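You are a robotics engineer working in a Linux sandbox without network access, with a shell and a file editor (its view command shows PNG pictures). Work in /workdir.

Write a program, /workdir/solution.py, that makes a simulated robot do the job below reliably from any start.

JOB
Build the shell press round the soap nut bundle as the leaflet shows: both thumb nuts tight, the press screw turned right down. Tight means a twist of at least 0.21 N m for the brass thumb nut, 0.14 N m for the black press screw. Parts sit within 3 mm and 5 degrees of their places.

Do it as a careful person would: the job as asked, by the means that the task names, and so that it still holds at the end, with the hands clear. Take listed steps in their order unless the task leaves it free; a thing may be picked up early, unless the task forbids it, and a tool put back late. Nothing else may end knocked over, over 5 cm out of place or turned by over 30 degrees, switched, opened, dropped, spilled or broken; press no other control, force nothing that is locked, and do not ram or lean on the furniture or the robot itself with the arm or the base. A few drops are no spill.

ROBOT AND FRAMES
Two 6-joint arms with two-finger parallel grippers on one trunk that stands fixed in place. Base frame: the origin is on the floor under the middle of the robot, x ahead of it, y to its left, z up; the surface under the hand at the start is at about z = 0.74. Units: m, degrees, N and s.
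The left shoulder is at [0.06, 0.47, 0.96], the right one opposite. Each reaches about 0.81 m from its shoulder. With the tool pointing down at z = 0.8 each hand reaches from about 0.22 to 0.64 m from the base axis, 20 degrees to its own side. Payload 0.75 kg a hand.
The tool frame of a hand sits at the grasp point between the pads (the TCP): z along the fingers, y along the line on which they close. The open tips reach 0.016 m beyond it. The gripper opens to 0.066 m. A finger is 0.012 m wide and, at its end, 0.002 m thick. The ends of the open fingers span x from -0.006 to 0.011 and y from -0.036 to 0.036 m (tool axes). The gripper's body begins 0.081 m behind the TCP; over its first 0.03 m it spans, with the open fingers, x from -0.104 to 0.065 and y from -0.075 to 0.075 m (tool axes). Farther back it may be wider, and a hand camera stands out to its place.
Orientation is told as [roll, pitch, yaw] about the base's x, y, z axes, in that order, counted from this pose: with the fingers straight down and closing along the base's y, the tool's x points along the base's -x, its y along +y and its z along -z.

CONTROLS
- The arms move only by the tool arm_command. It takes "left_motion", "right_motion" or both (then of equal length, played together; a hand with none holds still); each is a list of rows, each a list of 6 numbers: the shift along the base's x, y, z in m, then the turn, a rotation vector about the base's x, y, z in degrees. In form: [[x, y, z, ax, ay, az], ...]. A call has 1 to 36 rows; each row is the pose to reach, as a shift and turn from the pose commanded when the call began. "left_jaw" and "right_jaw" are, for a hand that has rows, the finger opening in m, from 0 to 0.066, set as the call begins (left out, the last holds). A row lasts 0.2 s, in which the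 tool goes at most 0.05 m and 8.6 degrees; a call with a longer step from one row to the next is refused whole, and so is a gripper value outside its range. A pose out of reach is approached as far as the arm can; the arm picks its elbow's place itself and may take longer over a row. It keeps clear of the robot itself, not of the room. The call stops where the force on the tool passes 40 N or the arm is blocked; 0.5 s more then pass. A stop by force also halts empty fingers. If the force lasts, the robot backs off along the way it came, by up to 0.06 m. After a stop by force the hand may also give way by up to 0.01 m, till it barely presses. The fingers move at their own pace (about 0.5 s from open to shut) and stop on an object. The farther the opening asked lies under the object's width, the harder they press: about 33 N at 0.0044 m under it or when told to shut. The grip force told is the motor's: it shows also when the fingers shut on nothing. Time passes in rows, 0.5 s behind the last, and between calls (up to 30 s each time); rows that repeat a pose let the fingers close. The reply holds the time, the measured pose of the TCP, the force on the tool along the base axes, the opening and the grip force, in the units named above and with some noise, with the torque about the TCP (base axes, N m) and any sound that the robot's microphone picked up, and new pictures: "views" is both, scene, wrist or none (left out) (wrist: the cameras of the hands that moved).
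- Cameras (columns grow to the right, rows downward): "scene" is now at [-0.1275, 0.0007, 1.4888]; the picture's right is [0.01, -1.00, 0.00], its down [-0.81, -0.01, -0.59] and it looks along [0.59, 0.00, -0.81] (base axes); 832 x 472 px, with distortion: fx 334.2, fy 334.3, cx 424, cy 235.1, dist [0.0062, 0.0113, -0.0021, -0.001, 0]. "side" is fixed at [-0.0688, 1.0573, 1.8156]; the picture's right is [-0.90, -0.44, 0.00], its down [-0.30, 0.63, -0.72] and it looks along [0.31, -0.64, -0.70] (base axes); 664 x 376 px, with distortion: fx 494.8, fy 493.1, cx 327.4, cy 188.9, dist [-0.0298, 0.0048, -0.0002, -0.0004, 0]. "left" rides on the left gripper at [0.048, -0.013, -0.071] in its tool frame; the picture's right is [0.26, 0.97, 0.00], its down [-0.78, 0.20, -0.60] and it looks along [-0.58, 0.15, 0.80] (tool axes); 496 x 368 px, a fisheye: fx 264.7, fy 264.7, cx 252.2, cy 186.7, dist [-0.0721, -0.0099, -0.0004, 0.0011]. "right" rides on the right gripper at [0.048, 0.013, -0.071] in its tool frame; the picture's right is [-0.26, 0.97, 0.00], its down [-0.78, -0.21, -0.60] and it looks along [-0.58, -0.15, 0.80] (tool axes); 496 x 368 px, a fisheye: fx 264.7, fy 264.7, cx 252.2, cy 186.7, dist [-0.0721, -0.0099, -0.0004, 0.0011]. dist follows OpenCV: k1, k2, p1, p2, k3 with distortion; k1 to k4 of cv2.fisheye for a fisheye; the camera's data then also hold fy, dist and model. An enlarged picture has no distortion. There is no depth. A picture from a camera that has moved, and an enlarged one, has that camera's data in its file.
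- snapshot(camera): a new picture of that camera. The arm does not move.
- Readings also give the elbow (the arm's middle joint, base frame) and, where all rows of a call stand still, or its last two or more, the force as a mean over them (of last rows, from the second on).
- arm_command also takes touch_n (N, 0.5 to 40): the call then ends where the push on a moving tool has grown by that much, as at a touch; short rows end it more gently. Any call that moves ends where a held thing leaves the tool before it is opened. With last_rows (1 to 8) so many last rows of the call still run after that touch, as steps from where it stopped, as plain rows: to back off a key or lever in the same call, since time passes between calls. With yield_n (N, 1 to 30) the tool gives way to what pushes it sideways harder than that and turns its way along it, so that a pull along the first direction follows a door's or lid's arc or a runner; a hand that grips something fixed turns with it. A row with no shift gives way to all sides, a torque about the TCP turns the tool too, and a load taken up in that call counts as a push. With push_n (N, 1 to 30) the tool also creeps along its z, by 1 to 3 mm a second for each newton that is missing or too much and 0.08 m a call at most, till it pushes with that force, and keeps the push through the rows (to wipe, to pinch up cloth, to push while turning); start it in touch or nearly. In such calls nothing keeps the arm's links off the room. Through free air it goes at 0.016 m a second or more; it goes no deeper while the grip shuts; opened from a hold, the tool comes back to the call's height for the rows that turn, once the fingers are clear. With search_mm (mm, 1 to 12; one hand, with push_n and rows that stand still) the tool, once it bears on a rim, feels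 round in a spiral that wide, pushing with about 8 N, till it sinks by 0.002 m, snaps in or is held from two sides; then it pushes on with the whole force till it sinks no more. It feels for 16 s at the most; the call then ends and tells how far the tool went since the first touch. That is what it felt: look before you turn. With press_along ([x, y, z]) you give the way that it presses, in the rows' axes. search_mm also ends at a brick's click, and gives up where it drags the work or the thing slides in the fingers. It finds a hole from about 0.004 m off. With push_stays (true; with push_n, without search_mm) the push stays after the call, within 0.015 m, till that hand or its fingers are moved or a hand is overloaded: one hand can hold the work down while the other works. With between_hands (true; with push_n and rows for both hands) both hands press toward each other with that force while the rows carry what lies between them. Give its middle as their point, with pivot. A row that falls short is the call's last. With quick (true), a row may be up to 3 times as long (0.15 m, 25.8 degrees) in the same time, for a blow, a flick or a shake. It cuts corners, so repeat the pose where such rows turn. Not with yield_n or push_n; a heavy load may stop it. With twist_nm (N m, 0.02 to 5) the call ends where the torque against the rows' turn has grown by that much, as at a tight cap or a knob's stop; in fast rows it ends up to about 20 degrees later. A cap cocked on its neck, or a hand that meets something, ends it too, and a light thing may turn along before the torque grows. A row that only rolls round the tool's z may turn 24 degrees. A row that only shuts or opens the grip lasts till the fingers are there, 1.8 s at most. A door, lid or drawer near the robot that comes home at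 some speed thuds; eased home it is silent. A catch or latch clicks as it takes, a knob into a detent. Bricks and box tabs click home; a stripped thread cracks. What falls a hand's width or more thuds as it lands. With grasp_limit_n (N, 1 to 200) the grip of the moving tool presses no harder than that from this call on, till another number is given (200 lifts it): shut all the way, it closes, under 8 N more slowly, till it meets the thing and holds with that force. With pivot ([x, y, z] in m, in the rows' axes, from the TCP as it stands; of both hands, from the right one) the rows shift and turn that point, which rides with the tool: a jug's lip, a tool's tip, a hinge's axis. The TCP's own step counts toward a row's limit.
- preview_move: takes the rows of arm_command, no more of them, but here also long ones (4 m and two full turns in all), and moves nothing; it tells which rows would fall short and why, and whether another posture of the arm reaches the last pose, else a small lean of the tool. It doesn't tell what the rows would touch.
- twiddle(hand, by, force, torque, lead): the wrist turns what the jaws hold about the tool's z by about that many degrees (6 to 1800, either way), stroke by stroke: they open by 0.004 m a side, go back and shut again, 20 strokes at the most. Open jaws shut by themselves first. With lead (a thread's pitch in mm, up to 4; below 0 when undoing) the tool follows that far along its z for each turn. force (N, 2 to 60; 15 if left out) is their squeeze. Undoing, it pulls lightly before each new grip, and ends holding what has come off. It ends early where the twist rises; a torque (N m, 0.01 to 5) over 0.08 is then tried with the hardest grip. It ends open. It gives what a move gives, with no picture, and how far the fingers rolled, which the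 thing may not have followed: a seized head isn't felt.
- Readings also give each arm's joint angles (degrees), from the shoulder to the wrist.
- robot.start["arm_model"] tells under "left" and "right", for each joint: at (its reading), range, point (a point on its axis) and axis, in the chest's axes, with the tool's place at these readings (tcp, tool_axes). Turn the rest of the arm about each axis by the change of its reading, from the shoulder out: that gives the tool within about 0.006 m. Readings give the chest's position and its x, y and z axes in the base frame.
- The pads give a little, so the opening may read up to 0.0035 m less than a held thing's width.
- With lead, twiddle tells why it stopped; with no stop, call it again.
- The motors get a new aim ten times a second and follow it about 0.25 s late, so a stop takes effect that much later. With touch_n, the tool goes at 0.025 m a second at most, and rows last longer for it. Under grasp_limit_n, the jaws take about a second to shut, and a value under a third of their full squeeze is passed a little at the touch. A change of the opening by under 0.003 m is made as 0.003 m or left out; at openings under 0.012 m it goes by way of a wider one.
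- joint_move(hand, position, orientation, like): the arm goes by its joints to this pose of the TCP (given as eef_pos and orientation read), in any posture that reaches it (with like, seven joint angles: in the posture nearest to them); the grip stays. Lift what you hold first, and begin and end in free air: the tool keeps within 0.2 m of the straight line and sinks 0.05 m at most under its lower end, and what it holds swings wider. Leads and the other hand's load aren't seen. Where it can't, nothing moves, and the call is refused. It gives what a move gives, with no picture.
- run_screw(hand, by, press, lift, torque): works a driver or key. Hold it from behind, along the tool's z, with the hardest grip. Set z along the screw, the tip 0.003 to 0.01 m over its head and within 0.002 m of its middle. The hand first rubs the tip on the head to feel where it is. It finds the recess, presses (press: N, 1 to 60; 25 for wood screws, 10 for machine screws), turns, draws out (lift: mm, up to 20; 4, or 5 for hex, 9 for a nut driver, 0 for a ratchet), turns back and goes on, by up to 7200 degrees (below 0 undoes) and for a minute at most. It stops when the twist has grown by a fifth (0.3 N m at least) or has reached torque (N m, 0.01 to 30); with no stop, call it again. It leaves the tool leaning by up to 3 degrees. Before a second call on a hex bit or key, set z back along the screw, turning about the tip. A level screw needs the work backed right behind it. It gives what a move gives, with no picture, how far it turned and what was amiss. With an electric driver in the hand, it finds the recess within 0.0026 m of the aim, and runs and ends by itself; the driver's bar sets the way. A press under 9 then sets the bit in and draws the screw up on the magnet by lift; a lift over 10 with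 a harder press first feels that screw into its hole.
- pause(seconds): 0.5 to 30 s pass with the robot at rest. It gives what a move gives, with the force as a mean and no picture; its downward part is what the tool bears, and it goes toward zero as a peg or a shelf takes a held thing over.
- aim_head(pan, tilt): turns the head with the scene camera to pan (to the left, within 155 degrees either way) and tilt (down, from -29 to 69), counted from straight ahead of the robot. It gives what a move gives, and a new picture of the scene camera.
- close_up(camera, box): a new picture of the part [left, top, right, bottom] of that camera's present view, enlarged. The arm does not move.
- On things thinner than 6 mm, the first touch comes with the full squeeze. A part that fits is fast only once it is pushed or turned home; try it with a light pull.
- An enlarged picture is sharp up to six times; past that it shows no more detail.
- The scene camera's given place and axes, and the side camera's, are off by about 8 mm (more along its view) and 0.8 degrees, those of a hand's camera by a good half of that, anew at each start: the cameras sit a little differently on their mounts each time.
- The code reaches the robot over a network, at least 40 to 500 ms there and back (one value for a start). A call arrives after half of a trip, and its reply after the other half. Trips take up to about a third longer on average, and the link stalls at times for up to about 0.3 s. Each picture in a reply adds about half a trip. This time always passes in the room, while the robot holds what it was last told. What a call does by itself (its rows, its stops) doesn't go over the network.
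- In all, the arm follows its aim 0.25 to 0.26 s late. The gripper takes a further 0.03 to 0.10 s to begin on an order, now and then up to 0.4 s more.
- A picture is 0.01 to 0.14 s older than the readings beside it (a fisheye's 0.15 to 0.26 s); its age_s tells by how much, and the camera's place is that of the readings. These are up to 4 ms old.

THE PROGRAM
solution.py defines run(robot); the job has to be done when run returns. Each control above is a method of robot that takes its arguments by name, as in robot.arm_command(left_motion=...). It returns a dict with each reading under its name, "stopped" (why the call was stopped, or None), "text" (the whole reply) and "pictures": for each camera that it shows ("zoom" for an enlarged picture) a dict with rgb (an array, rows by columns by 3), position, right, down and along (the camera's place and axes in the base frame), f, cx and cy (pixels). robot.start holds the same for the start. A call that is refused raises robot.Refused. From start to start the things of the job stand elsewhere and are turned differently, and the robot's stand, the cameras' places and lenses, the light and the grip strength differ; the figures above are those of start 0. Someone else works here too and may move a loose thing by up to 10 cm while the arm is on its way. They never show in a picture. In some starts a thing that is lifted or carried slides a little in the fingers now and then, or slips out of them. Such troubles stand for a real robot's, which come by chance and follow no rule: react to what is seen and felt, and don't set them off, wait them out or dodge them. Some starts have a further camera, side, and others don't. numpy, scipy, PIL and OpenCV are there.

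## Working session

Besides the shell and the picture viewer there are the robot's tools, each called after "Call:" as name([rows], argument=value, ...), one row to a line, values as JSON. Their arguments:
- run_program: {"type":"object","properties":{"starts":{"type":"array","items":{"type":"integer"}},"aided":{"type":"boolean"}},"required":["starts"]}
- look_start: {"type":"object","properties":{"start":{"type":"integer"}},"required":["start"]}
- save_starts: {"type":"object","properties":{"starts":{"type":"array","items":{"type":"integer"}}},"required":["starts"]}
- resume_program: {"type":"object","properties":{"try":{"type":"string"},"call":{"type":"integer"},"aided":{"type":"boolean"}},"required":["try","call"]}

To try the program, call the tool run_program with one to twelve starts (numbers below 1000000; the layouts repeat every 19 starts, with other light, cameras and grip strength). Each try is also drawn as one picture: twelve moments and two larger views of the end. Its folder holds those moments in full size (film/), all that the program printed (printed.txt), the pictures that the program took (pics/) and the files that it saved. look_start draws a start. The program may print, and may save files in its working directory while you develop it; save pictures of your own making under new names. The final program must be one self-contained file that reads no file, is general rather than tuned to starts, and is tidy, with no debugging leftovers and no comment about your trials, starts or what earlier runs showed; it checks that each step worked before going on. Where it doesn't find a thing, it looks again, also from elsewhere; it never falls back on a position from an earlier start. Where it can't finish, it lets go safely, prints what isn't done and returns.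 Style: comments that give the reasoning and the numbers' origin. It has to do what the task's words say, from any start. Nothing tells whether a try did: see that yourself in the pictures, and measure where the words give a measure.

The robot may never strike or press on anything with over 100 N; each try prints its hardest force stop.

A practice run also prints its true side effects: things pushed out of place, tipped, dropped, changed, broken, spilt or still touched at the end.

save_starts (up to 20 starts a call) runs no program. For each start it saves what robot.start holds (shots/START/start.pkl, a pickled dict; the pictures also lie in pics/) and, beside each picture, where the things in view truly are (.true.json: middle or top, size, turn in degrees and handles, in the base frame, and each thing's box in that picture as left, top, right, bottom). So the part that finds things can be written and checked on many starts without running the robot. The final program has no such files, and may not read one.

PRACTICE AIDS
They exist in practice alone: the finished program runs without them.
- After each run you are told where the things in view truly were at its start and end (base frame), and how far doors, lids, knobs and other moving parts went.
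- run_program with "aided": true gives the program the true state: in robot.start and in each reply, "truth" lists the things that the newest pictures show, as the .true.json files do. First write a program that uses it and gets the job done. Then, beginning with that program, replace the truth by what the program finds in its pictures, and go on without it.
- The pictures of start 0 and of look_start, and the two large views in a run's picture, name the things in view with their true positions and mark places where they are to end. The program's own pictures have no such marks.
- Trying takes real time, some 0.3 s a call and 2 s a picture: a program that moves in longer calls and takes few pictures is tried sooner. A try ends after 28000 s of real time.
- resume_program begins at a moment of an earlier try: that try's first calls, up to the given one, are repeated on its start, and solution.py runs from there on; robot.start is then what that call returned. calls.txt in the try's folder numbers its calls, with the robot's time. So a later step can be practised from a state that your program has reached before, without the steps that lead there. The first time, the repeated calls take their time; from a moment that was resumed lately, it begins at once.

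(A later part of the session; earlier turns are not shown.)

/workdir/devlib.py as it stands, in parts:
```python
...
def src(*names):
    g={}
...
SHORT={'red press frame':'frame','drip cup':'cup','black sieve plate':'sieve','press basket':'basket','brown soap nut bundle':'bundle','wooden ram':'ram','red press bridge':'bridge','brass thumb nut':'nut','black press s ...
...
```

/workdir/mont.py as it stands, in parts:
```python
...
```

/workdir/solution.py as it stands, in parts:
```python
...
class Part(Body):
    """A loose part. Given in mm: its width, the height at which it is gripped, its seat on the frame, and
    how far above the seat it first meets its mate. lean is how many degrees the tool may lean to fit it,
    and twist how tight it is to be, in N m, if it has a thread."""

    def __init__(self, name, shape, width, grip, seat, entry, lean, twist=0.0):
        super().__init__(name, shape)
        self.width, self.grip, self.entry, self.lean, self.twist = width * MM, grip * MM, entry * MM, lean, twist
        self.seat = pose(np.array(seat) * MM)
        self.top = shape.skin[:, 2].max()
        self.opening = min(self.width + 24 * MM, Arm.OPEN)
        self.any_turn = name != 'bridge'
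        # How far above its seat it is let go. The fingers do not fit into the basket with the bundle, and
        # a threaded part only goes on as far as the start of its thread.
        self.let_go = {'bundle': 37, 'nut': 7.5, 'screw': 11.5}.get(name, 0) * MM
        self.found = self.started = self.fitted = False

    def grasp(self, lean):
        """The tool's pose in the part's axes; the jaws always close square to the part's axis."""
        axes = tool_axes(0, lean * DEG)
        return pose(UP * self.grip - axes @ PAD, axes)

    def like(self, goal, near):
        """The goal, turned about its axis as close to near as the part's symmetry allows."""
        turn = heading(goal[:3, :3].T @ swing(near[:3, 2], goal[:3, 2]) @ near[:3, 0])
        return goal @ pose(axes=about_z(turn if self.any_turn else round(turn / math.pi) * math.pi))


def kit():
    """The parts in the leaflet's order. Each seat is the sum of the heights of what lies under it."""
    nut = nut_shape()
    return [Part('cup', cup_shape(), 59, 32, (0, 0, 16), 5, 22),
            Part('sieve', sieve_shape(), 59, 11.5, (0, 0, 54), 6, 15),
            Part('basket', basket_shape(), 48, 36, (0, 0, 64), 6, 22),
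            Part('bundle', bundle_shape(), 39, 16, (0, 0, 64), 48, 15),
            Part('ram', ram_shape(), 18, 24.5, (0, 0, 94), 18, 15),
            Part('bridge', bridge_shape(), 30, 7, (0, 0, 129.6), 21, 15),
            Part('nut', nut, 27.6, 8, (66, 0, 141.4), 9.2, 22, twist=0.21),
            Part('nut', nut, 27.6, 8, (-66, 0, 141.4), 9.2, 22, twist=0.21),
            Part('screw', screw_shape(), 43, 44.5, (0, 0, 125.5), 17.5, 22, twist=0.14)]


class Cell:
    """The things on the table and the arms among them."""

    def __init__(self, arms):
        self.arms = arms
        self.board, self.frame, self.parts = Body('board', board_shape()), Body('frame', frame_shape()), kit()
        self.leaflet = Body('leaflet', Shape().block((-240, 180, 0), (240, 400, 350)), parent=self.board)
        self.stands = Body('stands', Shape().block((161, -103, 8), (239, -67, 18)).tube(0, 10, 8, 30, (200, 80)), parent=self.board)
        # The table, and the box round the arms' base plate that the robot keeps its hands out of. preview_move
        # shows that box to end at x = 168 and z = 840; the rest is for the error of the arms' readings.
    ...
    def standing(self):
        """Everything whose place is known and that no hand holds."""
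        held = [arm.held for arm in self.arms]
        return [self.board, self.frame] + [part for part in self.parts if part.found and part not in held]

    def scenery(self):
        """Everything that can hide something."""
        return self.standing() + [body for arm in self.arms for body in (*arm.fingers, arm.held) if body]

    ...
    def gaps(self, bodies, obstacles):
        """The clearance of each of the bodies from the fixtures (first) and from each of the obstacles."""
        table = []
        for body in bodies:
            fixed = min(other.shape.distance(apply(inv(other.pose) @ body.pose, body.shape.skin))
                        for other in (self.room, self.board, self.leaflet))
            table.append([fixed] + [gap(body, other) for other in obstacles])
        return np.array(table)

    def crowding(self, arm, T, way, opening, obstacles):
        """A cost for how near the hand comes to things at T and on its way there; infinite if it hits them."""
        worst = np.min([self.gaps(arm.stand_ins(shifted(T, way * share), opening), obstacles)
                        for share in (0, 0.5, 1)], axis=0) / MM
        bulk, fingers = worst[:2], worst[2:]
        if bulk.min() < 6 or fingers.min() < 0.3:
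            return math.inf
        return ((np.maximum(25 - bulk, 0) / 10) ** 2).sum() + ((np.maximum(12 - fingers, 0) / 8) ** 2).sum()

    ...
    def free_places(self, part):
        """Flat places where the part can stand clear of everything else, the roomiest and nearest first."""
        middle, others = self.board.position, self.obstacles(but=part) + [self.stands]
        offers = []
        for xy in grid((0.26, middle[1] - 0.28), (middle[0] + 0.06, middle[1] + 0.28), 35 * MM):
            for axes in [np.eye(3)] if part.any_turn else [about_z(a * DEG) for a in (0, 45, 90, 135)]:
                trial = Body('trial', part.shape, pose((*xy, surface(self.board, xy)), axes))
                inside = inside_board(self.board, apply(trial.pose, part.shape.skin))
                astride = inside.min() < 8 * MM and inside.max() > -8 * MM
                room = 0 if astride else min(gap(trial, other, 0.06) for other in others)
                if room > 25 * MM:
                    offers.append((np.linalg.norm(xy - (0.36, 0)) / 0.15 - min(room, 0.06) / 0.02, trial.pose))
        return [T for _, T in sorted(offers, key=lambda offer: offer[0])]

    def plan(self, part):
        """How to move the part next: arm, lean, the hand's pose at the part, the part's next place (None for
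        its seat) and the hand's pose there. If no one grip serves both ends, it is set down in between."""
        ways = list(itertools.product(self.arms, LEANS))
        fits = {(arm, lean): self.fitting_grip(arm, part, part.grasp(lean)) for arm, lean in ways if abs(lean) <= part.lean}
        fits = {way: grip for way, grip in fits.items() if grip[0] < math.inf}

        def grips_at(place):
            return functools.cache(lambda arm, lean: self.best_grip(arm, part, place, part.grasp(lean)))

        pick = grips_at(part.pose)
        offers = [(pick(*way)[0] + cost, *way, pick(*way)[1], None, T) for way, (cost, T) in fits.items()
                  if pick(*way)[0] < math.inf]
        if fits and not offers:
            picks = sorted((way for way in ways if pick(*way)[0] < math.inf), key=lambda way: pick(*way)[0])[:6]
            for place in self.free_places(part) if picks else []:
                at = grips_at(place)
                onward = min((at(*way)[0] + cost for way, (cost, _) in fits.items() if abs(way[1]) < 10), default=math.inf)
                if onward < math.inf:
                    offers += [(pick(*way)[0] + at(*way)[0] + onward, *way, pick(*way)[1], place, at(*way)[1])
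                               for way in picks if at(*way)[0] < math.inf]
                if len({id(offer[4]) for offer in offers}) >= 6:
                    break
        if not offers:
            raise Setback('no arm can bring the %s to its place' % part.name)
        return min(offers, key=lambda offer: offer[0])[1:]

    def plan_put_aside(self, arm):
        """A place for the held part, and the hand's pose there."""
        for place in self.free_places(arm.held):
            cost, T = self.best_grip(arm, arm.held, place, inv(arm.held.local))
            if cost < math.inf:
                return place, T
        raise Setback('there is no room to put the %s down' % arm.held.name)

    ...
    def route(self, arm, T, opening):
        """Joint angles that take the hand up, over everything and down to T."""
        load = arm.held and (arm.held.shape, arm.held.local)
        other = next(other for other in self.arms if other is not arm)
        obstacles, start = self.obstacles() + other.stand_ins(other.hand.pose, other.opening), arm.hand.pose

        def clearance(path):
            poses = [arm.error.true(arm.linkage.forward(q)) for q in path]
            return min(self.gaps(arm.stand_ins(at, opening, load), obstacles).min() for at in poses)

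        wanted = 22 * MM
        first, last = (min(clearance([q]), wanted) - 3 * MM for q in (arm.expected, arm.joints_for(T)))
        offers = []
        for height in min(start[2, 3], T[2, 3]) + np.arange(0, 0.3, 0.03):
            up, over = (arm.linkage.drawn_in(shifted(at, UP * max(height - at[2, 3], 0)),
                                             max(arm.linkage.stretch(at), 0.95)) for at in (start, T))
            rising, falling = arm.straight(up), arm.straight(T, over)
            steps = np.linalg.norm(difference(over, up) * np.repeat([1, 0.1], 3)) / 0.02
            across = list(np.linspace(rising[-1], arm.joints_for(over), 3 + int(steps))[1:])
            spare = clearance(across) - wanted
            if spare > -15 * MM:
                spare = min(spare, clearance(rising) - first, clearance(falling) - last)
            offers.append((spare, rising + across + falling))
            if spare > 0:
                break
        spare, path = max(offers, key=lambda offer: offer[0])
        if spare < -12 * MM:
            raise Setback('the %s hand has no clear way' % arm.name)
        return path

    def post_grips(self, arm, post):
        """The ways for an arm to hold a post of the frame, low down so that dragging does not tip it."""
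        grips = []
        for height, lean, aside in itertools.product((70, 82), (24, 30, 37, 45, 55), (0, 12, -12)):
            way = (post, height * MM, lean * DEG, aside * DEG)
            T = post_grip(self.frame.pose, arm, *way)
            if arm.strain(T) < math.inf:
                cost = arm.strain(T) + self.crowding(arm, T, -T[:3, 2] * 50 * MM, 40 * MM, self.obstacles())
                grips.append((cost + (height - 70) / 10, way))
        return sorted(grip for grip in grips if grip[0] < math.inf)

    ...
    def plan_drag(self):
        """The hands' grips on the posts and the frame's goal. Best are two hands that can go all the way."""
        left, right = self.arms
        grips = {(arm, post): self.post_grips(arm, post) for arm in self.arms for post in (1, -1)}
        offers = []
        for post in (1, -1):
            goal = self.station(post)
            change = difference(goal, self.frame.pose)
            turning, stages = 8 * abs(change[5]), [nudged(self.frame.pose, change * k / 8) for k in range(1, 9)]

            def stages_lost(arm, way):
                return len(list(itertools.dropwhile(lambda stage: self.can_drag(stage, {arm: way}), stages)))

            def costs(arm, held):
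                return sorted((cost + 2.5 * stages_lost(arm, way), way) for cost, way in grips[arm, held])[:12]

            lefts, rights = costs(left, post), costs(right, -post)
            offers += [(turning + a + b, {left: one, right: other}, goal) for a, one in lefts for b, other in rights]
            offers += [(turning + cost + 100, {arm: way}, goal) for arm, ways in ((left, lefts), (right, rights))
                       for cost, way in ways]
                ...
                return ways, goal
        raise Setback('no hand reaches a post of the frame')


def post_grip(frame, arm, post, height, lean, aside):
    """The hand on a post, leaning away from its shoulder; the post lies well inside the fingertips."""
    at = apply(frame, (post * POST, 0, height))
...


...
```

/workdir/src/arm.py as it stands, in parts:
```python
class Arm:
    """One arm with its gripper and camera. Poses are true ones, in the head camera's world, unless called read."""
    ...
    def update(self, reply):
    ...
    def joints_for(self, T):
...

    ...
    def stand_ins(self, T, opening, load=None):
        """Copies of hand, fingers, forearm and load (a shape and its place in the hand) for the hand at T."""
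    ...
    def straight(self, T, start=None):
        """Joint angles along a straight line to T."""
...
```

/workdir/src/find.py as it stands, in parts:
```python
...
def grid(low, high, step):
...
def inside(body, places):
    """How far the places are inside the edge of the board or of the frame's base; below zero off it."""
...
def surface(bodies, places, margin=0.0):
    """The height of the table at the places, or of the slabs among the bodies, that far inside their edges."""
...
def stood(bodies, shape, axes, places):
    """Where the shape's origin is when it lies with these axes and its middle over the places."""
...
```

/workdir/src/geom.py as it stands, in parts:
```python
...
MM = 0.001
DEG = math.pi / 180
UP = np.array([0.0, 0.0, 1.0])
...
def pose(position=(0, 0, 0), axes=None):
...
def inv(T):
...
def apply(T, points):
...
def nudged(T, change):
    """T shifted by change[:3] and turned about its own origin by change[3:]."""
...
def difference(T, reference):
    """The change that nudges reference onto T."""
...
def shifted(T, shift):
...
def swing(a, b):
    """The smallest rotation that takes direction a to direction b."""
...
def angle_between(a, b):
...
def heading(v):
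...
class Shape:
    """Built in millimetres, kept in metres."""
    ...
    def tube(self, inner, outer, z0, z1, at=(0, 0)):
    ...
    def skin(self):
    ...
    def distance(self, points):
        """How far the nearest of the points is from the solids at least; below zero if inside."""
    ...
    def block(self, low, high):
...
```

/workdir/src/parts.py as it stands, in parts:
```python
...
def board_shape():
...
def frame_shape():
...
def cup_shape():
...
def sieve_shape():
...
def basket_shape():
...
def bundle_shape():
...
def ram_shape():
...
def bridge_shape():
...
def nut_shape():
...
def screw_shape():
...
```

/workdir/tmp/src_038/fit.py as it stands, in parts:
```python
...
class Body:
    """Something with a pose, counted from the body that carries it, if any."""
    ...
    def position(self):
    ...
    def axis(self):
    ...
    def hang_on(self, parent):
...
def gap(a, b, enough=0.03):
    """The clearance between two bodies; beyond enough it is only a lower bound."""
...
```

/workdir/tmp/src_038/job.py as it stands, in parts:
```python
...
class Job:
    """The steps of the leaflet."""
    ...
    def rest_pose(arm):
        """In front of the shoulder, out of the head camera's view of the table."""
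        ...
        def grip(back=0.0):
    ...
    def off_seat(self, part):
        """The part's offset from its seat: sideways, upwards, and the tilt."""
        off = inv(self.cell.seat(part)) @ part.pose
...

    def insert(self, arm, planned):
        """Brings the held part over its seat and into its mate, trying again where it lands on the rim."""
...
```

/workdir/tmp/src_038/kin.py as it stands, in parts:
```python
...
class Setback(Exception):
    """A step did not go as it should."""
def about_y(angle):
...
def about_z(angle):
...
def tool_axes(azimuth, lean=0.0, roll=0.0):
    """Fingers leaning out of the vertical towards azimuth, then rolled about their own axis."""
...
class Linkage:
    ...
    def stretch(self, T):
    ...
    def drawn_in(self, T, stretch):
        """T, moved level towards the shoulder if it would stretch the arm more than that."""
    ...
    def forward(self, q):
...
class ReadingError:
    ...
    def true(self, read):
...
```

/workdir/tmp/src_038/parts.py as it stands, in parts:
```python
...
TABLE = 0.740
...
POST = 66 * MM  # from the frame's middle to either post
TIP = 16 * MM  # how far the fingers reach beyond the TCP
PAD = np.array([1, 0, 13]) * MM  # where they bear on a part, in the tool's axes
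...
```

```bash
cd /workdir && cat > src/cell.py <<'E'


# ----------------------------------------------------------------------------
# What is where, and how a hand can get at it
# ----------------------------------------------------------------------------

# Where the frame is delivered, an upright hand does not reach over it. On the strip of table between the robot
# and the board both arms do, and a little to the right of the middle the right one reaches both posts.
STATION = 0.26, -0.04
STAGES = 8  # the frame's way there is checked at so many poses, about 35 mm apart

# Degrees between the tool and a part's axis; the large ones are for a part that has fallen over.
LEANS = [0] + [side * lean for lean in (8, 15, 22, 30, 38, 45, 52, 58, 75, 90, 105, 120, 135, 150, 165)
               for side in (1, -1)]


class Part(Body):
    """A loose part. Given in mm: its width, the height at which it is gripped, its seat on the frame, and
    how far above the seat it first meets its mate. lean is how many degrees the tool may lean to fit it,
    and twist how tight it is to be, in N m, if it has a thread."""

    def __init__(self, name, shape, width, grip, seat, entry, lean, twist=0.0):
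        super().__init__(name, shape)
        self.width, self.grip, self.entry, self.lean, self.twist = width * MM, grip * MM, entry * MM, lean, twist
        self.seat = pose(np.array(seat) * MM)
        self.opening = min(self.width + 24 * MM, Arm.OPEN)
        self.any_turn = name != 'bridge'
        # How far above its seat it is let go. The fingers do not fit into the basket with the bundle, and
        # a threaded part only goes on as far as the start of its thread, where it stays.
        self.let_go = {'bundle': 37, 'nut': 7.5, 'screw': 11.5}.get(name, 0) * MM
        self.stays = self.let_go if twist else 0.0
        self.found = False    # its pose is known
        self.strayed = False  # it has been lost since a hand's camera saw it, so it may lie any way up
        self.placed = False   # it sits on its seat or on the start of its thread
        self.captive = False  # it has been seen to run down its thread
        self.fitted = False

    def grasp(self, lean):
        """The tool's pose in the part's axes; the jaws always close square to the part's axis."""
        axes = tool_axes(0, lean * DEG)
        return pose(UP * self.grip - axes @ PAD, axes)

    def depth(self, grasp):
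        """How far the fingertips reach past the nearest point of the part, but for the bridge's far ends."""
        return TIP - apply(inv(grasp), self.shape.skin[np.abs(self.shape.skin[:, 0]) < 35 * MM])[:, 2].min()

    def like(self, goal, near):
        """The goal, turned about its axis as close to near as the part's symmetry allows."""
        turn = heading(goal[:3, :3].T @ swing(near[:3, 2], goal[:3, 2]) @ near[:3, 0])
        return goal @ pose(axes=about_z(turn if self.any_turn else round(turn / math.pi) * math.pi))

    def lose(self):
        self.hang_on(None)
        self.found, self.placed, self.strayed = False, False, True


def kit():
    """The parts in the leaflet's order. Each seat is the sum of the heights of what lies under it."""
    nut = nut_shape()
    return [Part('cup', cup_shape(), 59, 32, (0, 0, 16), 5, 22),
            Part('sieve', sieve_shape(), 59, 11.5, (0, 0, 54), 6, 15),
            Part('basket', basket_shape(), 48, 36, (0, 0, 64), 6, 22),
            Part('bundle', bundle_shape(), 39, 16, (0, 0, 64), 48, 15),
            Part('ram', ram_shape(), 18, 24.5, (0, 0, 94), 18, 15),
            Part('bridge', bridge_shape(), 30, 7, (0, 0, 129.6), 21, 15),
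            Part('nut', nut, 27.6, 9, (66, 0, 141.4), 9.2, 22, twist=0.21),
            Part('nut', nut, 27.6, 9, (-66, 0, 141.4), 9.2, 22, twist=0.21),
            Part('screw', screw_shape(), 43, 44.5, (0, 0, 125.5), 17.5, 22, twist=0.14)]


def post_grip(frame, arm, post, height, lean, aside):
    """The hand on a post, leaning away from its shoulder; the post lies well inside the fingertips."""
    at = apply(frame, (post * POST, 0, height))
    return pose(at, tool_axes(heading(at - arm.linkage.shoulder) + aside, lean)) @ pose((0, 0, 3 * MM))


class Cell:
    """The things on the table and the arms among them."""

    def __init__(self, arms):
        self.arms = arms
        self.board, self.frame, self.parts = Body('board', board_shape()), Body('frame', frame_shape()), kit()
        self.leaflet = Body('leaflet', Shape().block((-240, 180, 0), (240, 400, 350)), parent=self.board)
        stands = Shape().block((161, -103, 8), (239, -67, 18)).tube(0, 10, 8, 30, (200, 80))
        self.stands = Body('stands', stands, parent=self.board)
        # The table, and the box round the arms' base plate that the robot keeps its hands out of. preview_move
        # shows that box to end at x = 168 and z = 840; the rest is for the error of the arms' readings.
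        self.room = Body('room', Shape().block((-500, -1000, 0), (1500, 1000, TABLE / MM))
                         .block((-500, -600, 0), (185, 600, 845)))

    def standing(self):
        """Everything whose place is known and that no hand holds."""
        held = [arm.held for arm in self.arms]
        return [self.board, self.frame] + [part for part in self.parts if part.found and part not in held]

    def scenery(self):
        """Everything that can hide something."""
        return self.standing() + [body for arm in self.arms for body in (*arm.fingers, arm.held) if body]

    def obstacles(self, but=None):
        return [body for body in self.standing()[1:] if body is not but]

    def seat(self, part, above=0.0):
        return shifted(self.frame.pose @ part.seat, UP * above)

    def off_seat(self, part):
        """The part's offset from its seat: sideways, upwards, and the tilt."""
        off = inv(self.seat(part)) @ part.pose
        return np.linalg.norm(off[:2, 3]), off[2, 3], angle_between(off[:3, 2], UP)

    def sits(self, part, above):
        """Whether the part is so far above its seat, within the job's 3 mm and 5 degrees."""
        sideways, height, tilt = self.off_seat(part)
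        return math.hypot(sideways, height - above) < 2.8 * MM and tilt < 4.5 * DEG

    # Clearances

    def gaps(self, bodies, obstacles):
        """The clearance of each of the bodies from the fixtures (first) and from each of the obstacles."""
        table = []
        for body in bodies:
            fixed = min(other.shape.distance(apply(inv(other.pose) @ body.pose, body.shape.skin))
                        for other in (self.room, self.board, self.leaflet))
            table.append([fixed] + [gap(body, other) for other in obstacles])
        return np.array(table)

    def crowding(self, arm, T, way, opening, obstacles):
        """A cost for how near the hand comes to things at T and on its way there; infinite if it hits them."""
        worst = np.min([self.gaps(arm.stand_ins(shifted(T, way * share), opening), obstacles)
                        for share in (0, 0.5, 1)], axis=0) / MM
        bulk, fingers = worst[:2], worst[2:]
        if bulk.min() < 6 or fingers.min() < 0.3:
            return math.inf
        return ((np.maximum(25 - bulk, 0) / 10) ** 2).sum() + ((np.maximum(12 - fingers, 0) / 8) ** 2).sum()

    def route(self, arm, T, opening):
        """Joint angles that take the hand up, over everything and down to T."""
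        load = arm.held and (arm.held.shape, arm.held.local)
        other = next(other for other in self.arms if other is not arm)
        obstacles, start = self.obstacles() + other.stand_ins(other.hand.pose, other.opening), arm.hand.pose

        def clearance(path):
            poses = [arm.error.true(arm.linkage.forward(q)) for q in path]
            return min(self.gaps(arm.stand_ins(at, opening, load), obstacles).min() for at in poses)

        wanted = 22 * MM  # a fast move lags and cuts corners by about half of this
        first, last = (min(clearance([q]), wanted) for q in (arm.expected, arm.joints_for(T)))
        if last < -4 * MM:
            raise Setback('the %s hand has no room where it is to go' % arm.name)
        offers = []
        for height in min(start[2, 3], T[2, 3]) + np.arange(0, 0.3, 0.03):
            up, over = (arm.linkage.drawn_in(shifted(at, UP * max(height - at[2, 3], 0)),
                                             max(arm.linkage.stretch(at), 0.95)) for at in (start, T))
            rising, falling = arm.straight(up), arm.straight(T, over)
            steps = np.linalg.norm(difference(over, up) * np.repeat([1, 0.1], 3)) / 0.02
            across = list(np.linspace(rising[-1], arm.joints_for(over), 3 + int(steps))[1:])
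            spare = clearance(across) - wanted
            if spare > -15 * MM:
                spare = min(spare, clearance(rising) - first + 3 * MM, clearance(falling) - last + 3 * MM)
            if min(q[4] for q in rising + falling) < min(3 * DEG, arm.expected[4] - 1 * DEG):  # a straight wrist
                spare -= 10 * MM
            offers.append((spare, rising + across + falling))
            if spare > 0:
                break
        spare, path = max(offers, key=lambda offer: offer[0])
        if spare < -12 * MM:
            raise Setback('the %s hand has no clear way' % arm.name)
        return path

    # Grips on the parts

    def best_grip(self, arm, part, place, grasp, rise=0.0):
        """The cost and pose of the best way for an arm to hold the part at a place: the grasp, at any turn about
        the part's axis. With a rise the part is lowered that far; otherwise the hand comes along its fingers."""
        offers = []
        for turn in np.arange(0, 360, 10 if part.any_turn else 180) * DEG:
            T = place @ pose(axes=about_z(turn)) @ grasp
            way = UP * rise if rise else -T[:3, 2] * 60 * MM
            strain = arm.strain(T) if T[2, 2] < -0.45 else math.inf  # a flatter hand lies on the table
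            if strain < math.inf:
                offers.append((max(strain, arm.strain(shifted(T, way))), T, way))
        best, obstacles = (math.inf, None), self.obstacles(but=part)
        for strain, T, way in sorted(offers, key=lambda offer: offer[0]):
            if strain >= best[0]:
                break
            cost = strain + self.crowding(arm, T, way, part.opening, obstacles)
            if cost < best[0]:
                best = cost, T
        return best[0] + (angle_between(grasp[:3, 2], -UP) / (20 * DEG)) ** 2, best[1]

    def grips(self, part, place, ways, rise=0.0):
        """Those of the ways (an arm and a lean) that can hold the part at a place, with their cost and pose."""
        found = {(arm, lean): self.best_grip(arm, part, place, part.grasp(lean), rise) for arm, lean in ways}
        return {way: grip for way, grip in found.items() if grip[0] < math.inf}

    def ways(self, most):
        return [(arm, lean) for arm in self.arms for lean in LEANS if abs(lean) <= most]

    def fitting(self, part):
        """Where the part is let go on the frame, and from how far above that it comes."""
        return self.seat(part, part.let_go), part.entry - part.let_go + 10 * MM

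    def free_places(self, part):
        """Flat places where the part can stand clear of everything else, the roomiest and nearest first."""
        middle, others = self.board.position, self.obstacles(but=part) + [self.stands]
        offers = []
        for xy in grid((STATION[0], middle[1] - 0.28), (middle[0] + 0.06, middle[1] + 0.28), 35 * MM):
            for axes in [np.eye(3)] if part.any_turn else [about_z(a * DEG) for a in (0, 45, 90, 135)]:
                trial = Body('trial', part.shape, pose(stood([self.board], part.shape, axes, xy), axes))
                within = inside(self.board, apply(trial.pose, part.shape.skin))
                astride = within.min() < 8 * MM and within.max() > -8 * MM
                room = 0 if astride else min(gap(trial, other, 0.06) for other in others)
                if room > 25 * MM:
                    offers.append((np.linalg.norm(xy - (0.36, 0)) / 0.15 - min(room, 0.06) / 0.02, trial.pose))
        return [T for _, T in sorted(offers, key=lambda offer: offer[0])]

    def stopovers(self, part, picks, places, tilt, onward_ways):
        """Offers to set the part down so many degrees tilted, where another grip can take it on.

        From under 45 degrees a part drops back onto its foot, but for the screw, whose foot is its tip.
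        """
        offers, count = [], 0
        for upright, turn in itertools.product(places, range(0, 360, 30) if 0 < tilt < 180 else [0]):
            axes = about_z(turn * DEG) @ about_y(tilt * DEG) @ upright[:3, :3]
            place = pose(stood([self.board], part.shape, axes, upright[:2, 3]), axes)
            downs = self.grips(part, place, picks)
            onward = downs and self.grips(part, upright if tilt < 45 else place, onward_ways)
            if onward:
                count += 1
                offers += [(picks[way][0] + cost + min(cost for cost, _ in onward.values()), *way, picks[way][1], place, T)
                           for way, (cost, T) in downs.items()]
            if count == 6:
                break
        return offers

    def plan(self, part):
        """How to move the part next: arm, lean, the hand's pose at the part, the part's next place (None for
        its seat) and the hand's pose there. If no one grip serves both ends, it is set down in between, as
        nearly upright as the wrist can turn it."""
        seat, rise = self.fitting(part)
        fits = self.grips(part, seat, self.ways(part.lean), rise)
        offers = [(cost + fits[way][0], *way, T, None, fits[way][1])
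                  for way, (cost, T) in self.grips(part, part.pose, fits).items()]
        if fits and not offers:
            picks = dict(sorted(self.grips(part, part.pose, self.ways(180)).items(), key=lambda item: item[1][0])[:6])
            places = self.free_places(part) if picks else []
            tilts = {'bridge': [], 'screw': [66, 90, 180]}.get(part.name, [20, 40, 70, 90, 100, 180])
            for tilt in [0] + tilts:
                onward = self.ways(tilt - 35) if tilt > 45 else [way for way in fits if abs(way[1]) < 10]
                offers = offers or self.stopovers(part, picks, places[:10] if tilt else places, tilt, onward)
        if not offers:
            raise Setback('no arm can bring the %s to its place' % part.name)
        return min(offers, key=lambda offer: offer[0])[1:]

    def plan_put_aside(self, arm):
        """A place for the held part, and the hand's pose there."""
        for tilt, upright in itertools.product((0, 40, 90), self.free_places(arm.held)):
            axes = about_z(heading(upright[:3, 3] - arm.linkage.shoulder)) @ about_y(tilt * DEG)
            place = pose(stood([self.board], arm.held.shape, axes, upright[:2, 3]), axes) if tilt else upright
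            cost, T = self.best_grip(arm, arm.held, place, inv(arm.held.local))
            if cost < math.inf:
                return place, T
        raise Setback('there is no room to put the %s down' % arm.held.name)

    def plan_over_seat(self, part):
        """The arm that stands best upright over the part on the frame, and its hand's pose."""
        grips = self.grips(part, self.seat(part, part.let_go), self.ways(0))
        if not grips:
            raise Setback('no arm reaches over the %s' % part.name)
        (arm, _), (_, T) = min(grips.items(), key=lambda item: item[1][0])
        return arm, T

    # Dragging the frame

    def frame_in_place(self, margin):
        """Whether the frame is off the board, with its posts abreast, within margin of the places it may be given."""
        frame = self.frame
        off = np.abs(frame.position[:2] - STATION - (0, 7.5 * MM)) - (0, 22.5 * MM)
        on_board = inside(self.board, apply(frame.pose, frame.shape.skin)).max() > -2 * MM
        return off.max() < margin and abs(frame.pose[0, 0]) * POST < margin and not on_board

    def drag_path(self, post):
        """A cost, and the stages by which the frame comes to its station with this post to the left.
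        The path may bow and end a little aside, and the frame may turn early or late, so that it shoves nothing."""
        others = [part for part in self.standing()[2:] if part.parent is None] + [self.stands]
        points = np.vstack([apply(body.pose, body.shape.skin) for body in others])
        offers = []
        for aside, bow, haste in itertools.product((0, 15, -15, 30), (0, 0.12, -0.12, 0.24, -0.24), (1, 0.5, 2)):
            goal = pose((STATION[0], STATION[1] + aside * MM, TABLE), about_z(post * math.pi / 2))
            shift, turn = difference(goal, self.frame.pose).reshape(2, 3)
            stages = [nudged(self.frame.pose, np.r_[shift * s + np.cross(UP, shift) * bow * math.sin(math.pi * s),
                                                    turn * s ** haste]) for s in np.linspace(0, 1, STAGES + 1)[1:]]
            room = np.array([-inside(Body('trial', self.frame.shape, T), points).max() for T in stages])
            shoving = np.maximum(12 - room / MM, 0) / 6
            cost = shoving.sum() + 4 * shoving[-1] + abs(aside) / 10 + abs(bow) * 8 + (haste != 1) + 8 * abs(turn[2])
            offers.append((cost, stages))
        return min(offers, key=lambda offer: offer[0])

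    def post_grips(self, arm, post):
        """The ways for an arm to hold a post of the frame, low down so that dragging does not tip it."""
        grips = []
        for height, lean, aside in itertools.product((70, 82), (24, 30, 37, 45, 55), (0, 12, -12, 24, -24)):
            way = (post, height * MM, lean * DEG, aside * DEG)
            T = post_grip(self.frame.pose, arm, *way)
            strain = max(arm.strain(T), arm.strain(T @ pose((0, 0, -80 * MM))))
            if strain < math.inf:
                crowding = self.crowding(arm, T, -T[:3, 2] * 50 * MM, 40 * MM, self.obstacles())
                grips.append((strain + crowding + (height - 70) / 10, way))
        return [grip for grip in grips if grip[0] < math.inf]

    def can_hold(self, frame, arm, way, margin):
        """Whether, with the frame at that pose, the hand on its post is in reach and clear of things."""
        T = post_grip(frame, arm, *way)
        if arm.strain(T) == math.inf:
            return False
        now, self.frame.pose = self.frame.pose, frame
        gaps = self.gaps(arm.stand_ins(T, 40 * MM), self.obstacles())
        self.frame.pose = now
        return gaps[:2].min() > margin / 3 and gaps[2:].min() > 0

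    @staticmethod
    def hands_apart(frame, ways, margin):
        hands = [arm.stand_ins(post_grip(frame, arm, *way), 40 * MM) for arm, way in ways.items()]
        return len(hands) == 1 or all(gap(a, b) > margin for a, b in itertools.product(*hands))

    def plan_drag(self):
        """The hands' grips on the posts and the frame's stages. Best are two hands that can go all the way;
        one alone cannot steer, and only brings the far post into reach."""
        left, right = self.arms
        grips = {(arm, post): self.post_grips(arm, post) for arm in self.arms for post in (1, -1)}
        offers = []
        for post in (1, -1):
            path_cost, stages = self.drag_path(post)

            def options(arm, held):
                return [(cost, leading(lambda T: self.can_hold(T, arm, way, 12 * MM), stages), {arm: way})
                        for cost, way in grips[arm, held]]

            lefts, rights = options(left, post), options(right, -post)
            offers += [(path_cost + a + b, min(m, n), {**one, **other}, stages)
                       for a, m, one in lefts for b, n, other in rights]
            offers += [(path_cost + cost + 100, n, ways, stages) for cost, n, ways in lefts + rights]
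        # Each stage short of the goal costs 5. The hands' gap to each other can only shorten the way further.
        best = math.inf, None, None
        for cost, count, ways, stages in sorted(offers, key=lambda offer: offer[0] - 5 * offer[1]):
            if cost - 5 * count >= best[0]:
                break
            count = leading(lambda T: self.hands_apart(T, ways, 12 * MM), [self.frame.pose] + stages[:count]) - 1
            if count > 0 and cost - 5 * count < best[0]:
                best = cost - 5 * count, ways, stages
        if best[0] == math.inf:
            raise Setback('no hand reaches a post of the frame')
        return best[1:]


def leading(test, items):
    """How many of the first items pass the test."""
    return len(list(itertools.takewhile(test, items)))
E
cat > tmp/t21.py <<'E'
# offline planner check on the true layouts
import sys,time,os; sys.path.insert(0,'/workdir')
from devlib import *
globals().update(src(*['src/%s.py'%n for n in 'geom parts fit find kin arm cell eyes job'.split()]))
class R: pass
def setup(s):
    r=R(); r.start=pickle.load(open(f'shots/{s}/start.pkl','rb')); J=Job(r); c=J.cell
    for a in J.arms: a.read=a.hand.pose=J.rest_pose(a); a.expected=a.joints
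    T=[t for t in json.load(open(f'shots/{s}/pics/000_scene.true.json'))['things'] if t['name'] in SHORT]
    for b in [c.board,c.frame]+c.parts:
        t=next((t for t in T if SHORT[t['name']]==b.name),None)
        if not t: print('no truth',b.name); continue
        T.remove(t); b.found=True
        b.pose=pose(np.array(t['centre'])-[0,0,t['size'][2]/2],about_z(t['yaw']*DEG))
        if b.name in('ram','bundle','nut'): b.local[2,3]=max(b.local[2,3],.748)
        if b.name=='board': b.local[2,3]=TABLE
    return J,c
if __name__=='__main__':
  for s in map(int,sys.argv[1:]):
    J,c=setup(s); out=[]
    for rnd in range(6):
        if c.frame_in_place(18*MM): break
        t0=time.time()
        try: w,st=c.plan_drag()
        except Setback as e: out.append('DRAGFAIL'); break
        n=leading(lambda T: all(c.can_hold(T,a,v,6*MM) for a,v in w.items()) and c.hands_apart(T,w,6*MM),st)
        if len(w)==1: n=min(n,2)
        pts=np.vstack([apply(b.pose,b.shape.skin) for b in c.standing()[2:]+[c.stands]])
        room=min(-inside(Body('t',c.frame.shape,T),pts).max() for T in st[:n])
        out.append(' '.join(f'{a.name[0]}{v[0]:+d} h{v[1]/MM:.0f} l{v[2]/DEG:.0f} a{v[3]/DEG:.0f}' for a,v in w.items())+f' n{n} room{room/MM:.0f} {time.time()-t0:.0f}s')
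        T=st[n-1]
        if len(w)==1:
            p=list(w.values())[0][0]; T=shifted(c.frame.pose,T[:3,3]-c.frame.position)
        c.frame.pose=pose((*T[:2,3],surface([c.board],T[:3,3])),T[:3,:3])
    out.append('y%.0f'%(c.frame.position[1]/MM))
    if os.environ.get('DRAG'): print(s,' | '.join(out),flush=True); continue
    out=out[-1:]
    for p in c.parts:
        if not p.found: continue
        t0=time.time(); o=p.name[:3]
        try:
          for k in range(3):
            arm,lean,T_,place,pl=c.plan(p); o+=f' {arm.name[0]}{lean}'
            if place is None: break
            p.pose=place; o+='>(%.2f,%.2f)'%tuple(place[:2,3])
        except Setback as e: o+=' FAIL'
        p.hang_on(c.frame); p.local=p.seat; out.append(o+(f' {time.time()-t0:.0f}s' if time.time()-t0>6 else ''))
    print(s,' | '.join(out),flush=True)
E
export OMP_NUM_THREADS=1; (DRAG=1 python3 tmp/t21.py 0 1 2 3 4 5 6 7 8 9 > tmp/a.txt 2>&1 & DRAG=1 python3 tmp/t21.py 10 11 12 13 14 15 16 17 18 > tmp/b.txt 2>&1; wait); cat tmp/a.txt tmp/b.txt
```

```text
0 l-1 h82 l37 a-12 r+1 h82 l24 a0 n8 room34 2s | y-40
1 l-1 h70 l37 a-24 r+1 h70 l37 a-24 n5 room18 2s | l-1 h82 l37 a-24 r+1 h82 l24 a0 n8 room35 2s | y-40
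2 l-1 h82 l37 a-12 r+1 h82 l30 a12 n8 room27 2s | y-40
3 l-1 h70 l37 a-12 r+1 h82 l30 a0 n7 room15 2s | l-1 h82 l24 a24 r+1 h82 l24 a0 n8 room21 2s | y-40
4 l-1 h82 l37 a-12 r+1 h82 l24 a0 n8 room13 2s | y-40
5 l-1 h82 l37 a-12 r+1 h82 l24 a0 n8 room8 2s | y-40
6 l-1 h82 l37 a-12 r+1 h82 l24 a0 n8 room25 2s | y-40
7 l-1 h82 l37 a-12 r+1 h82 l30 a12 n8 room10 2s | y-40
8 l+1 h70 l55 a-12 r-1 h82 l37 a0 n1 room21 2s | l+1 h70 l37 a-12 r-1 h82 l30 a0 n7 room18 2s | l+1 h82 l24 a24 r-1 h82 l24 a0 n8 room33 2s | y-40
9 l-1 h82 l37 a-12 r+1 h82 l30 a12 n8 room24 2s | y-40
10 l-1 h70 l45 a12 r+1 h82 l37 a0 n3 room14 1s | l-1 h82 l37 a-12 r+1 h82 l24 a0 n8 room11 2s | y-40
11 l-1 h82 l30 a0 r+1 h70 l37 a12 n6 room18 2s | l-1 h82 l30 a-24 r+1 h82 l24 a-12 n8 room10 2s | y-40
12 l-1 h82 l37 a12 r+1 h82 l24 a24 n7 room43 2s | l-1 h82 l24 a0 r+1 h82 l24 a-24 n8 room80 2s | y-40
13 l-1 h82 l45 a-24 r+1 h82 l37 a0 n3 room19 2s | l-1 h82 l37 a-12 r+1 h82 l24 a-12 n8 room18 2s | y-40
14 l-1 h82 l37 a0 r+1 h82 l45 a12 n3 room17 2s | l-1 h82 l37 a-12 r+1 h82 l24 a0 n8 room31 2s | y-40
15 l-1 h82 l37 a0 r+1 h82 l24 a0 n6 room34 2s | l-1 h82 l30 a0 r+1 h82 l24 a-12 n8 room51 2s | y-40
16 l-1 h82 l37 a-12 r+1 h82 l24 a0 n8 room15 2s | y-40
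17 l+1 h82 l30 a0 r-1 h82 l30 a12 n8 room15 2s | y-40
18 l-1 h82 l37 a-12 r+1 h82 l24 a0 n8 room21 2s | y-40
```

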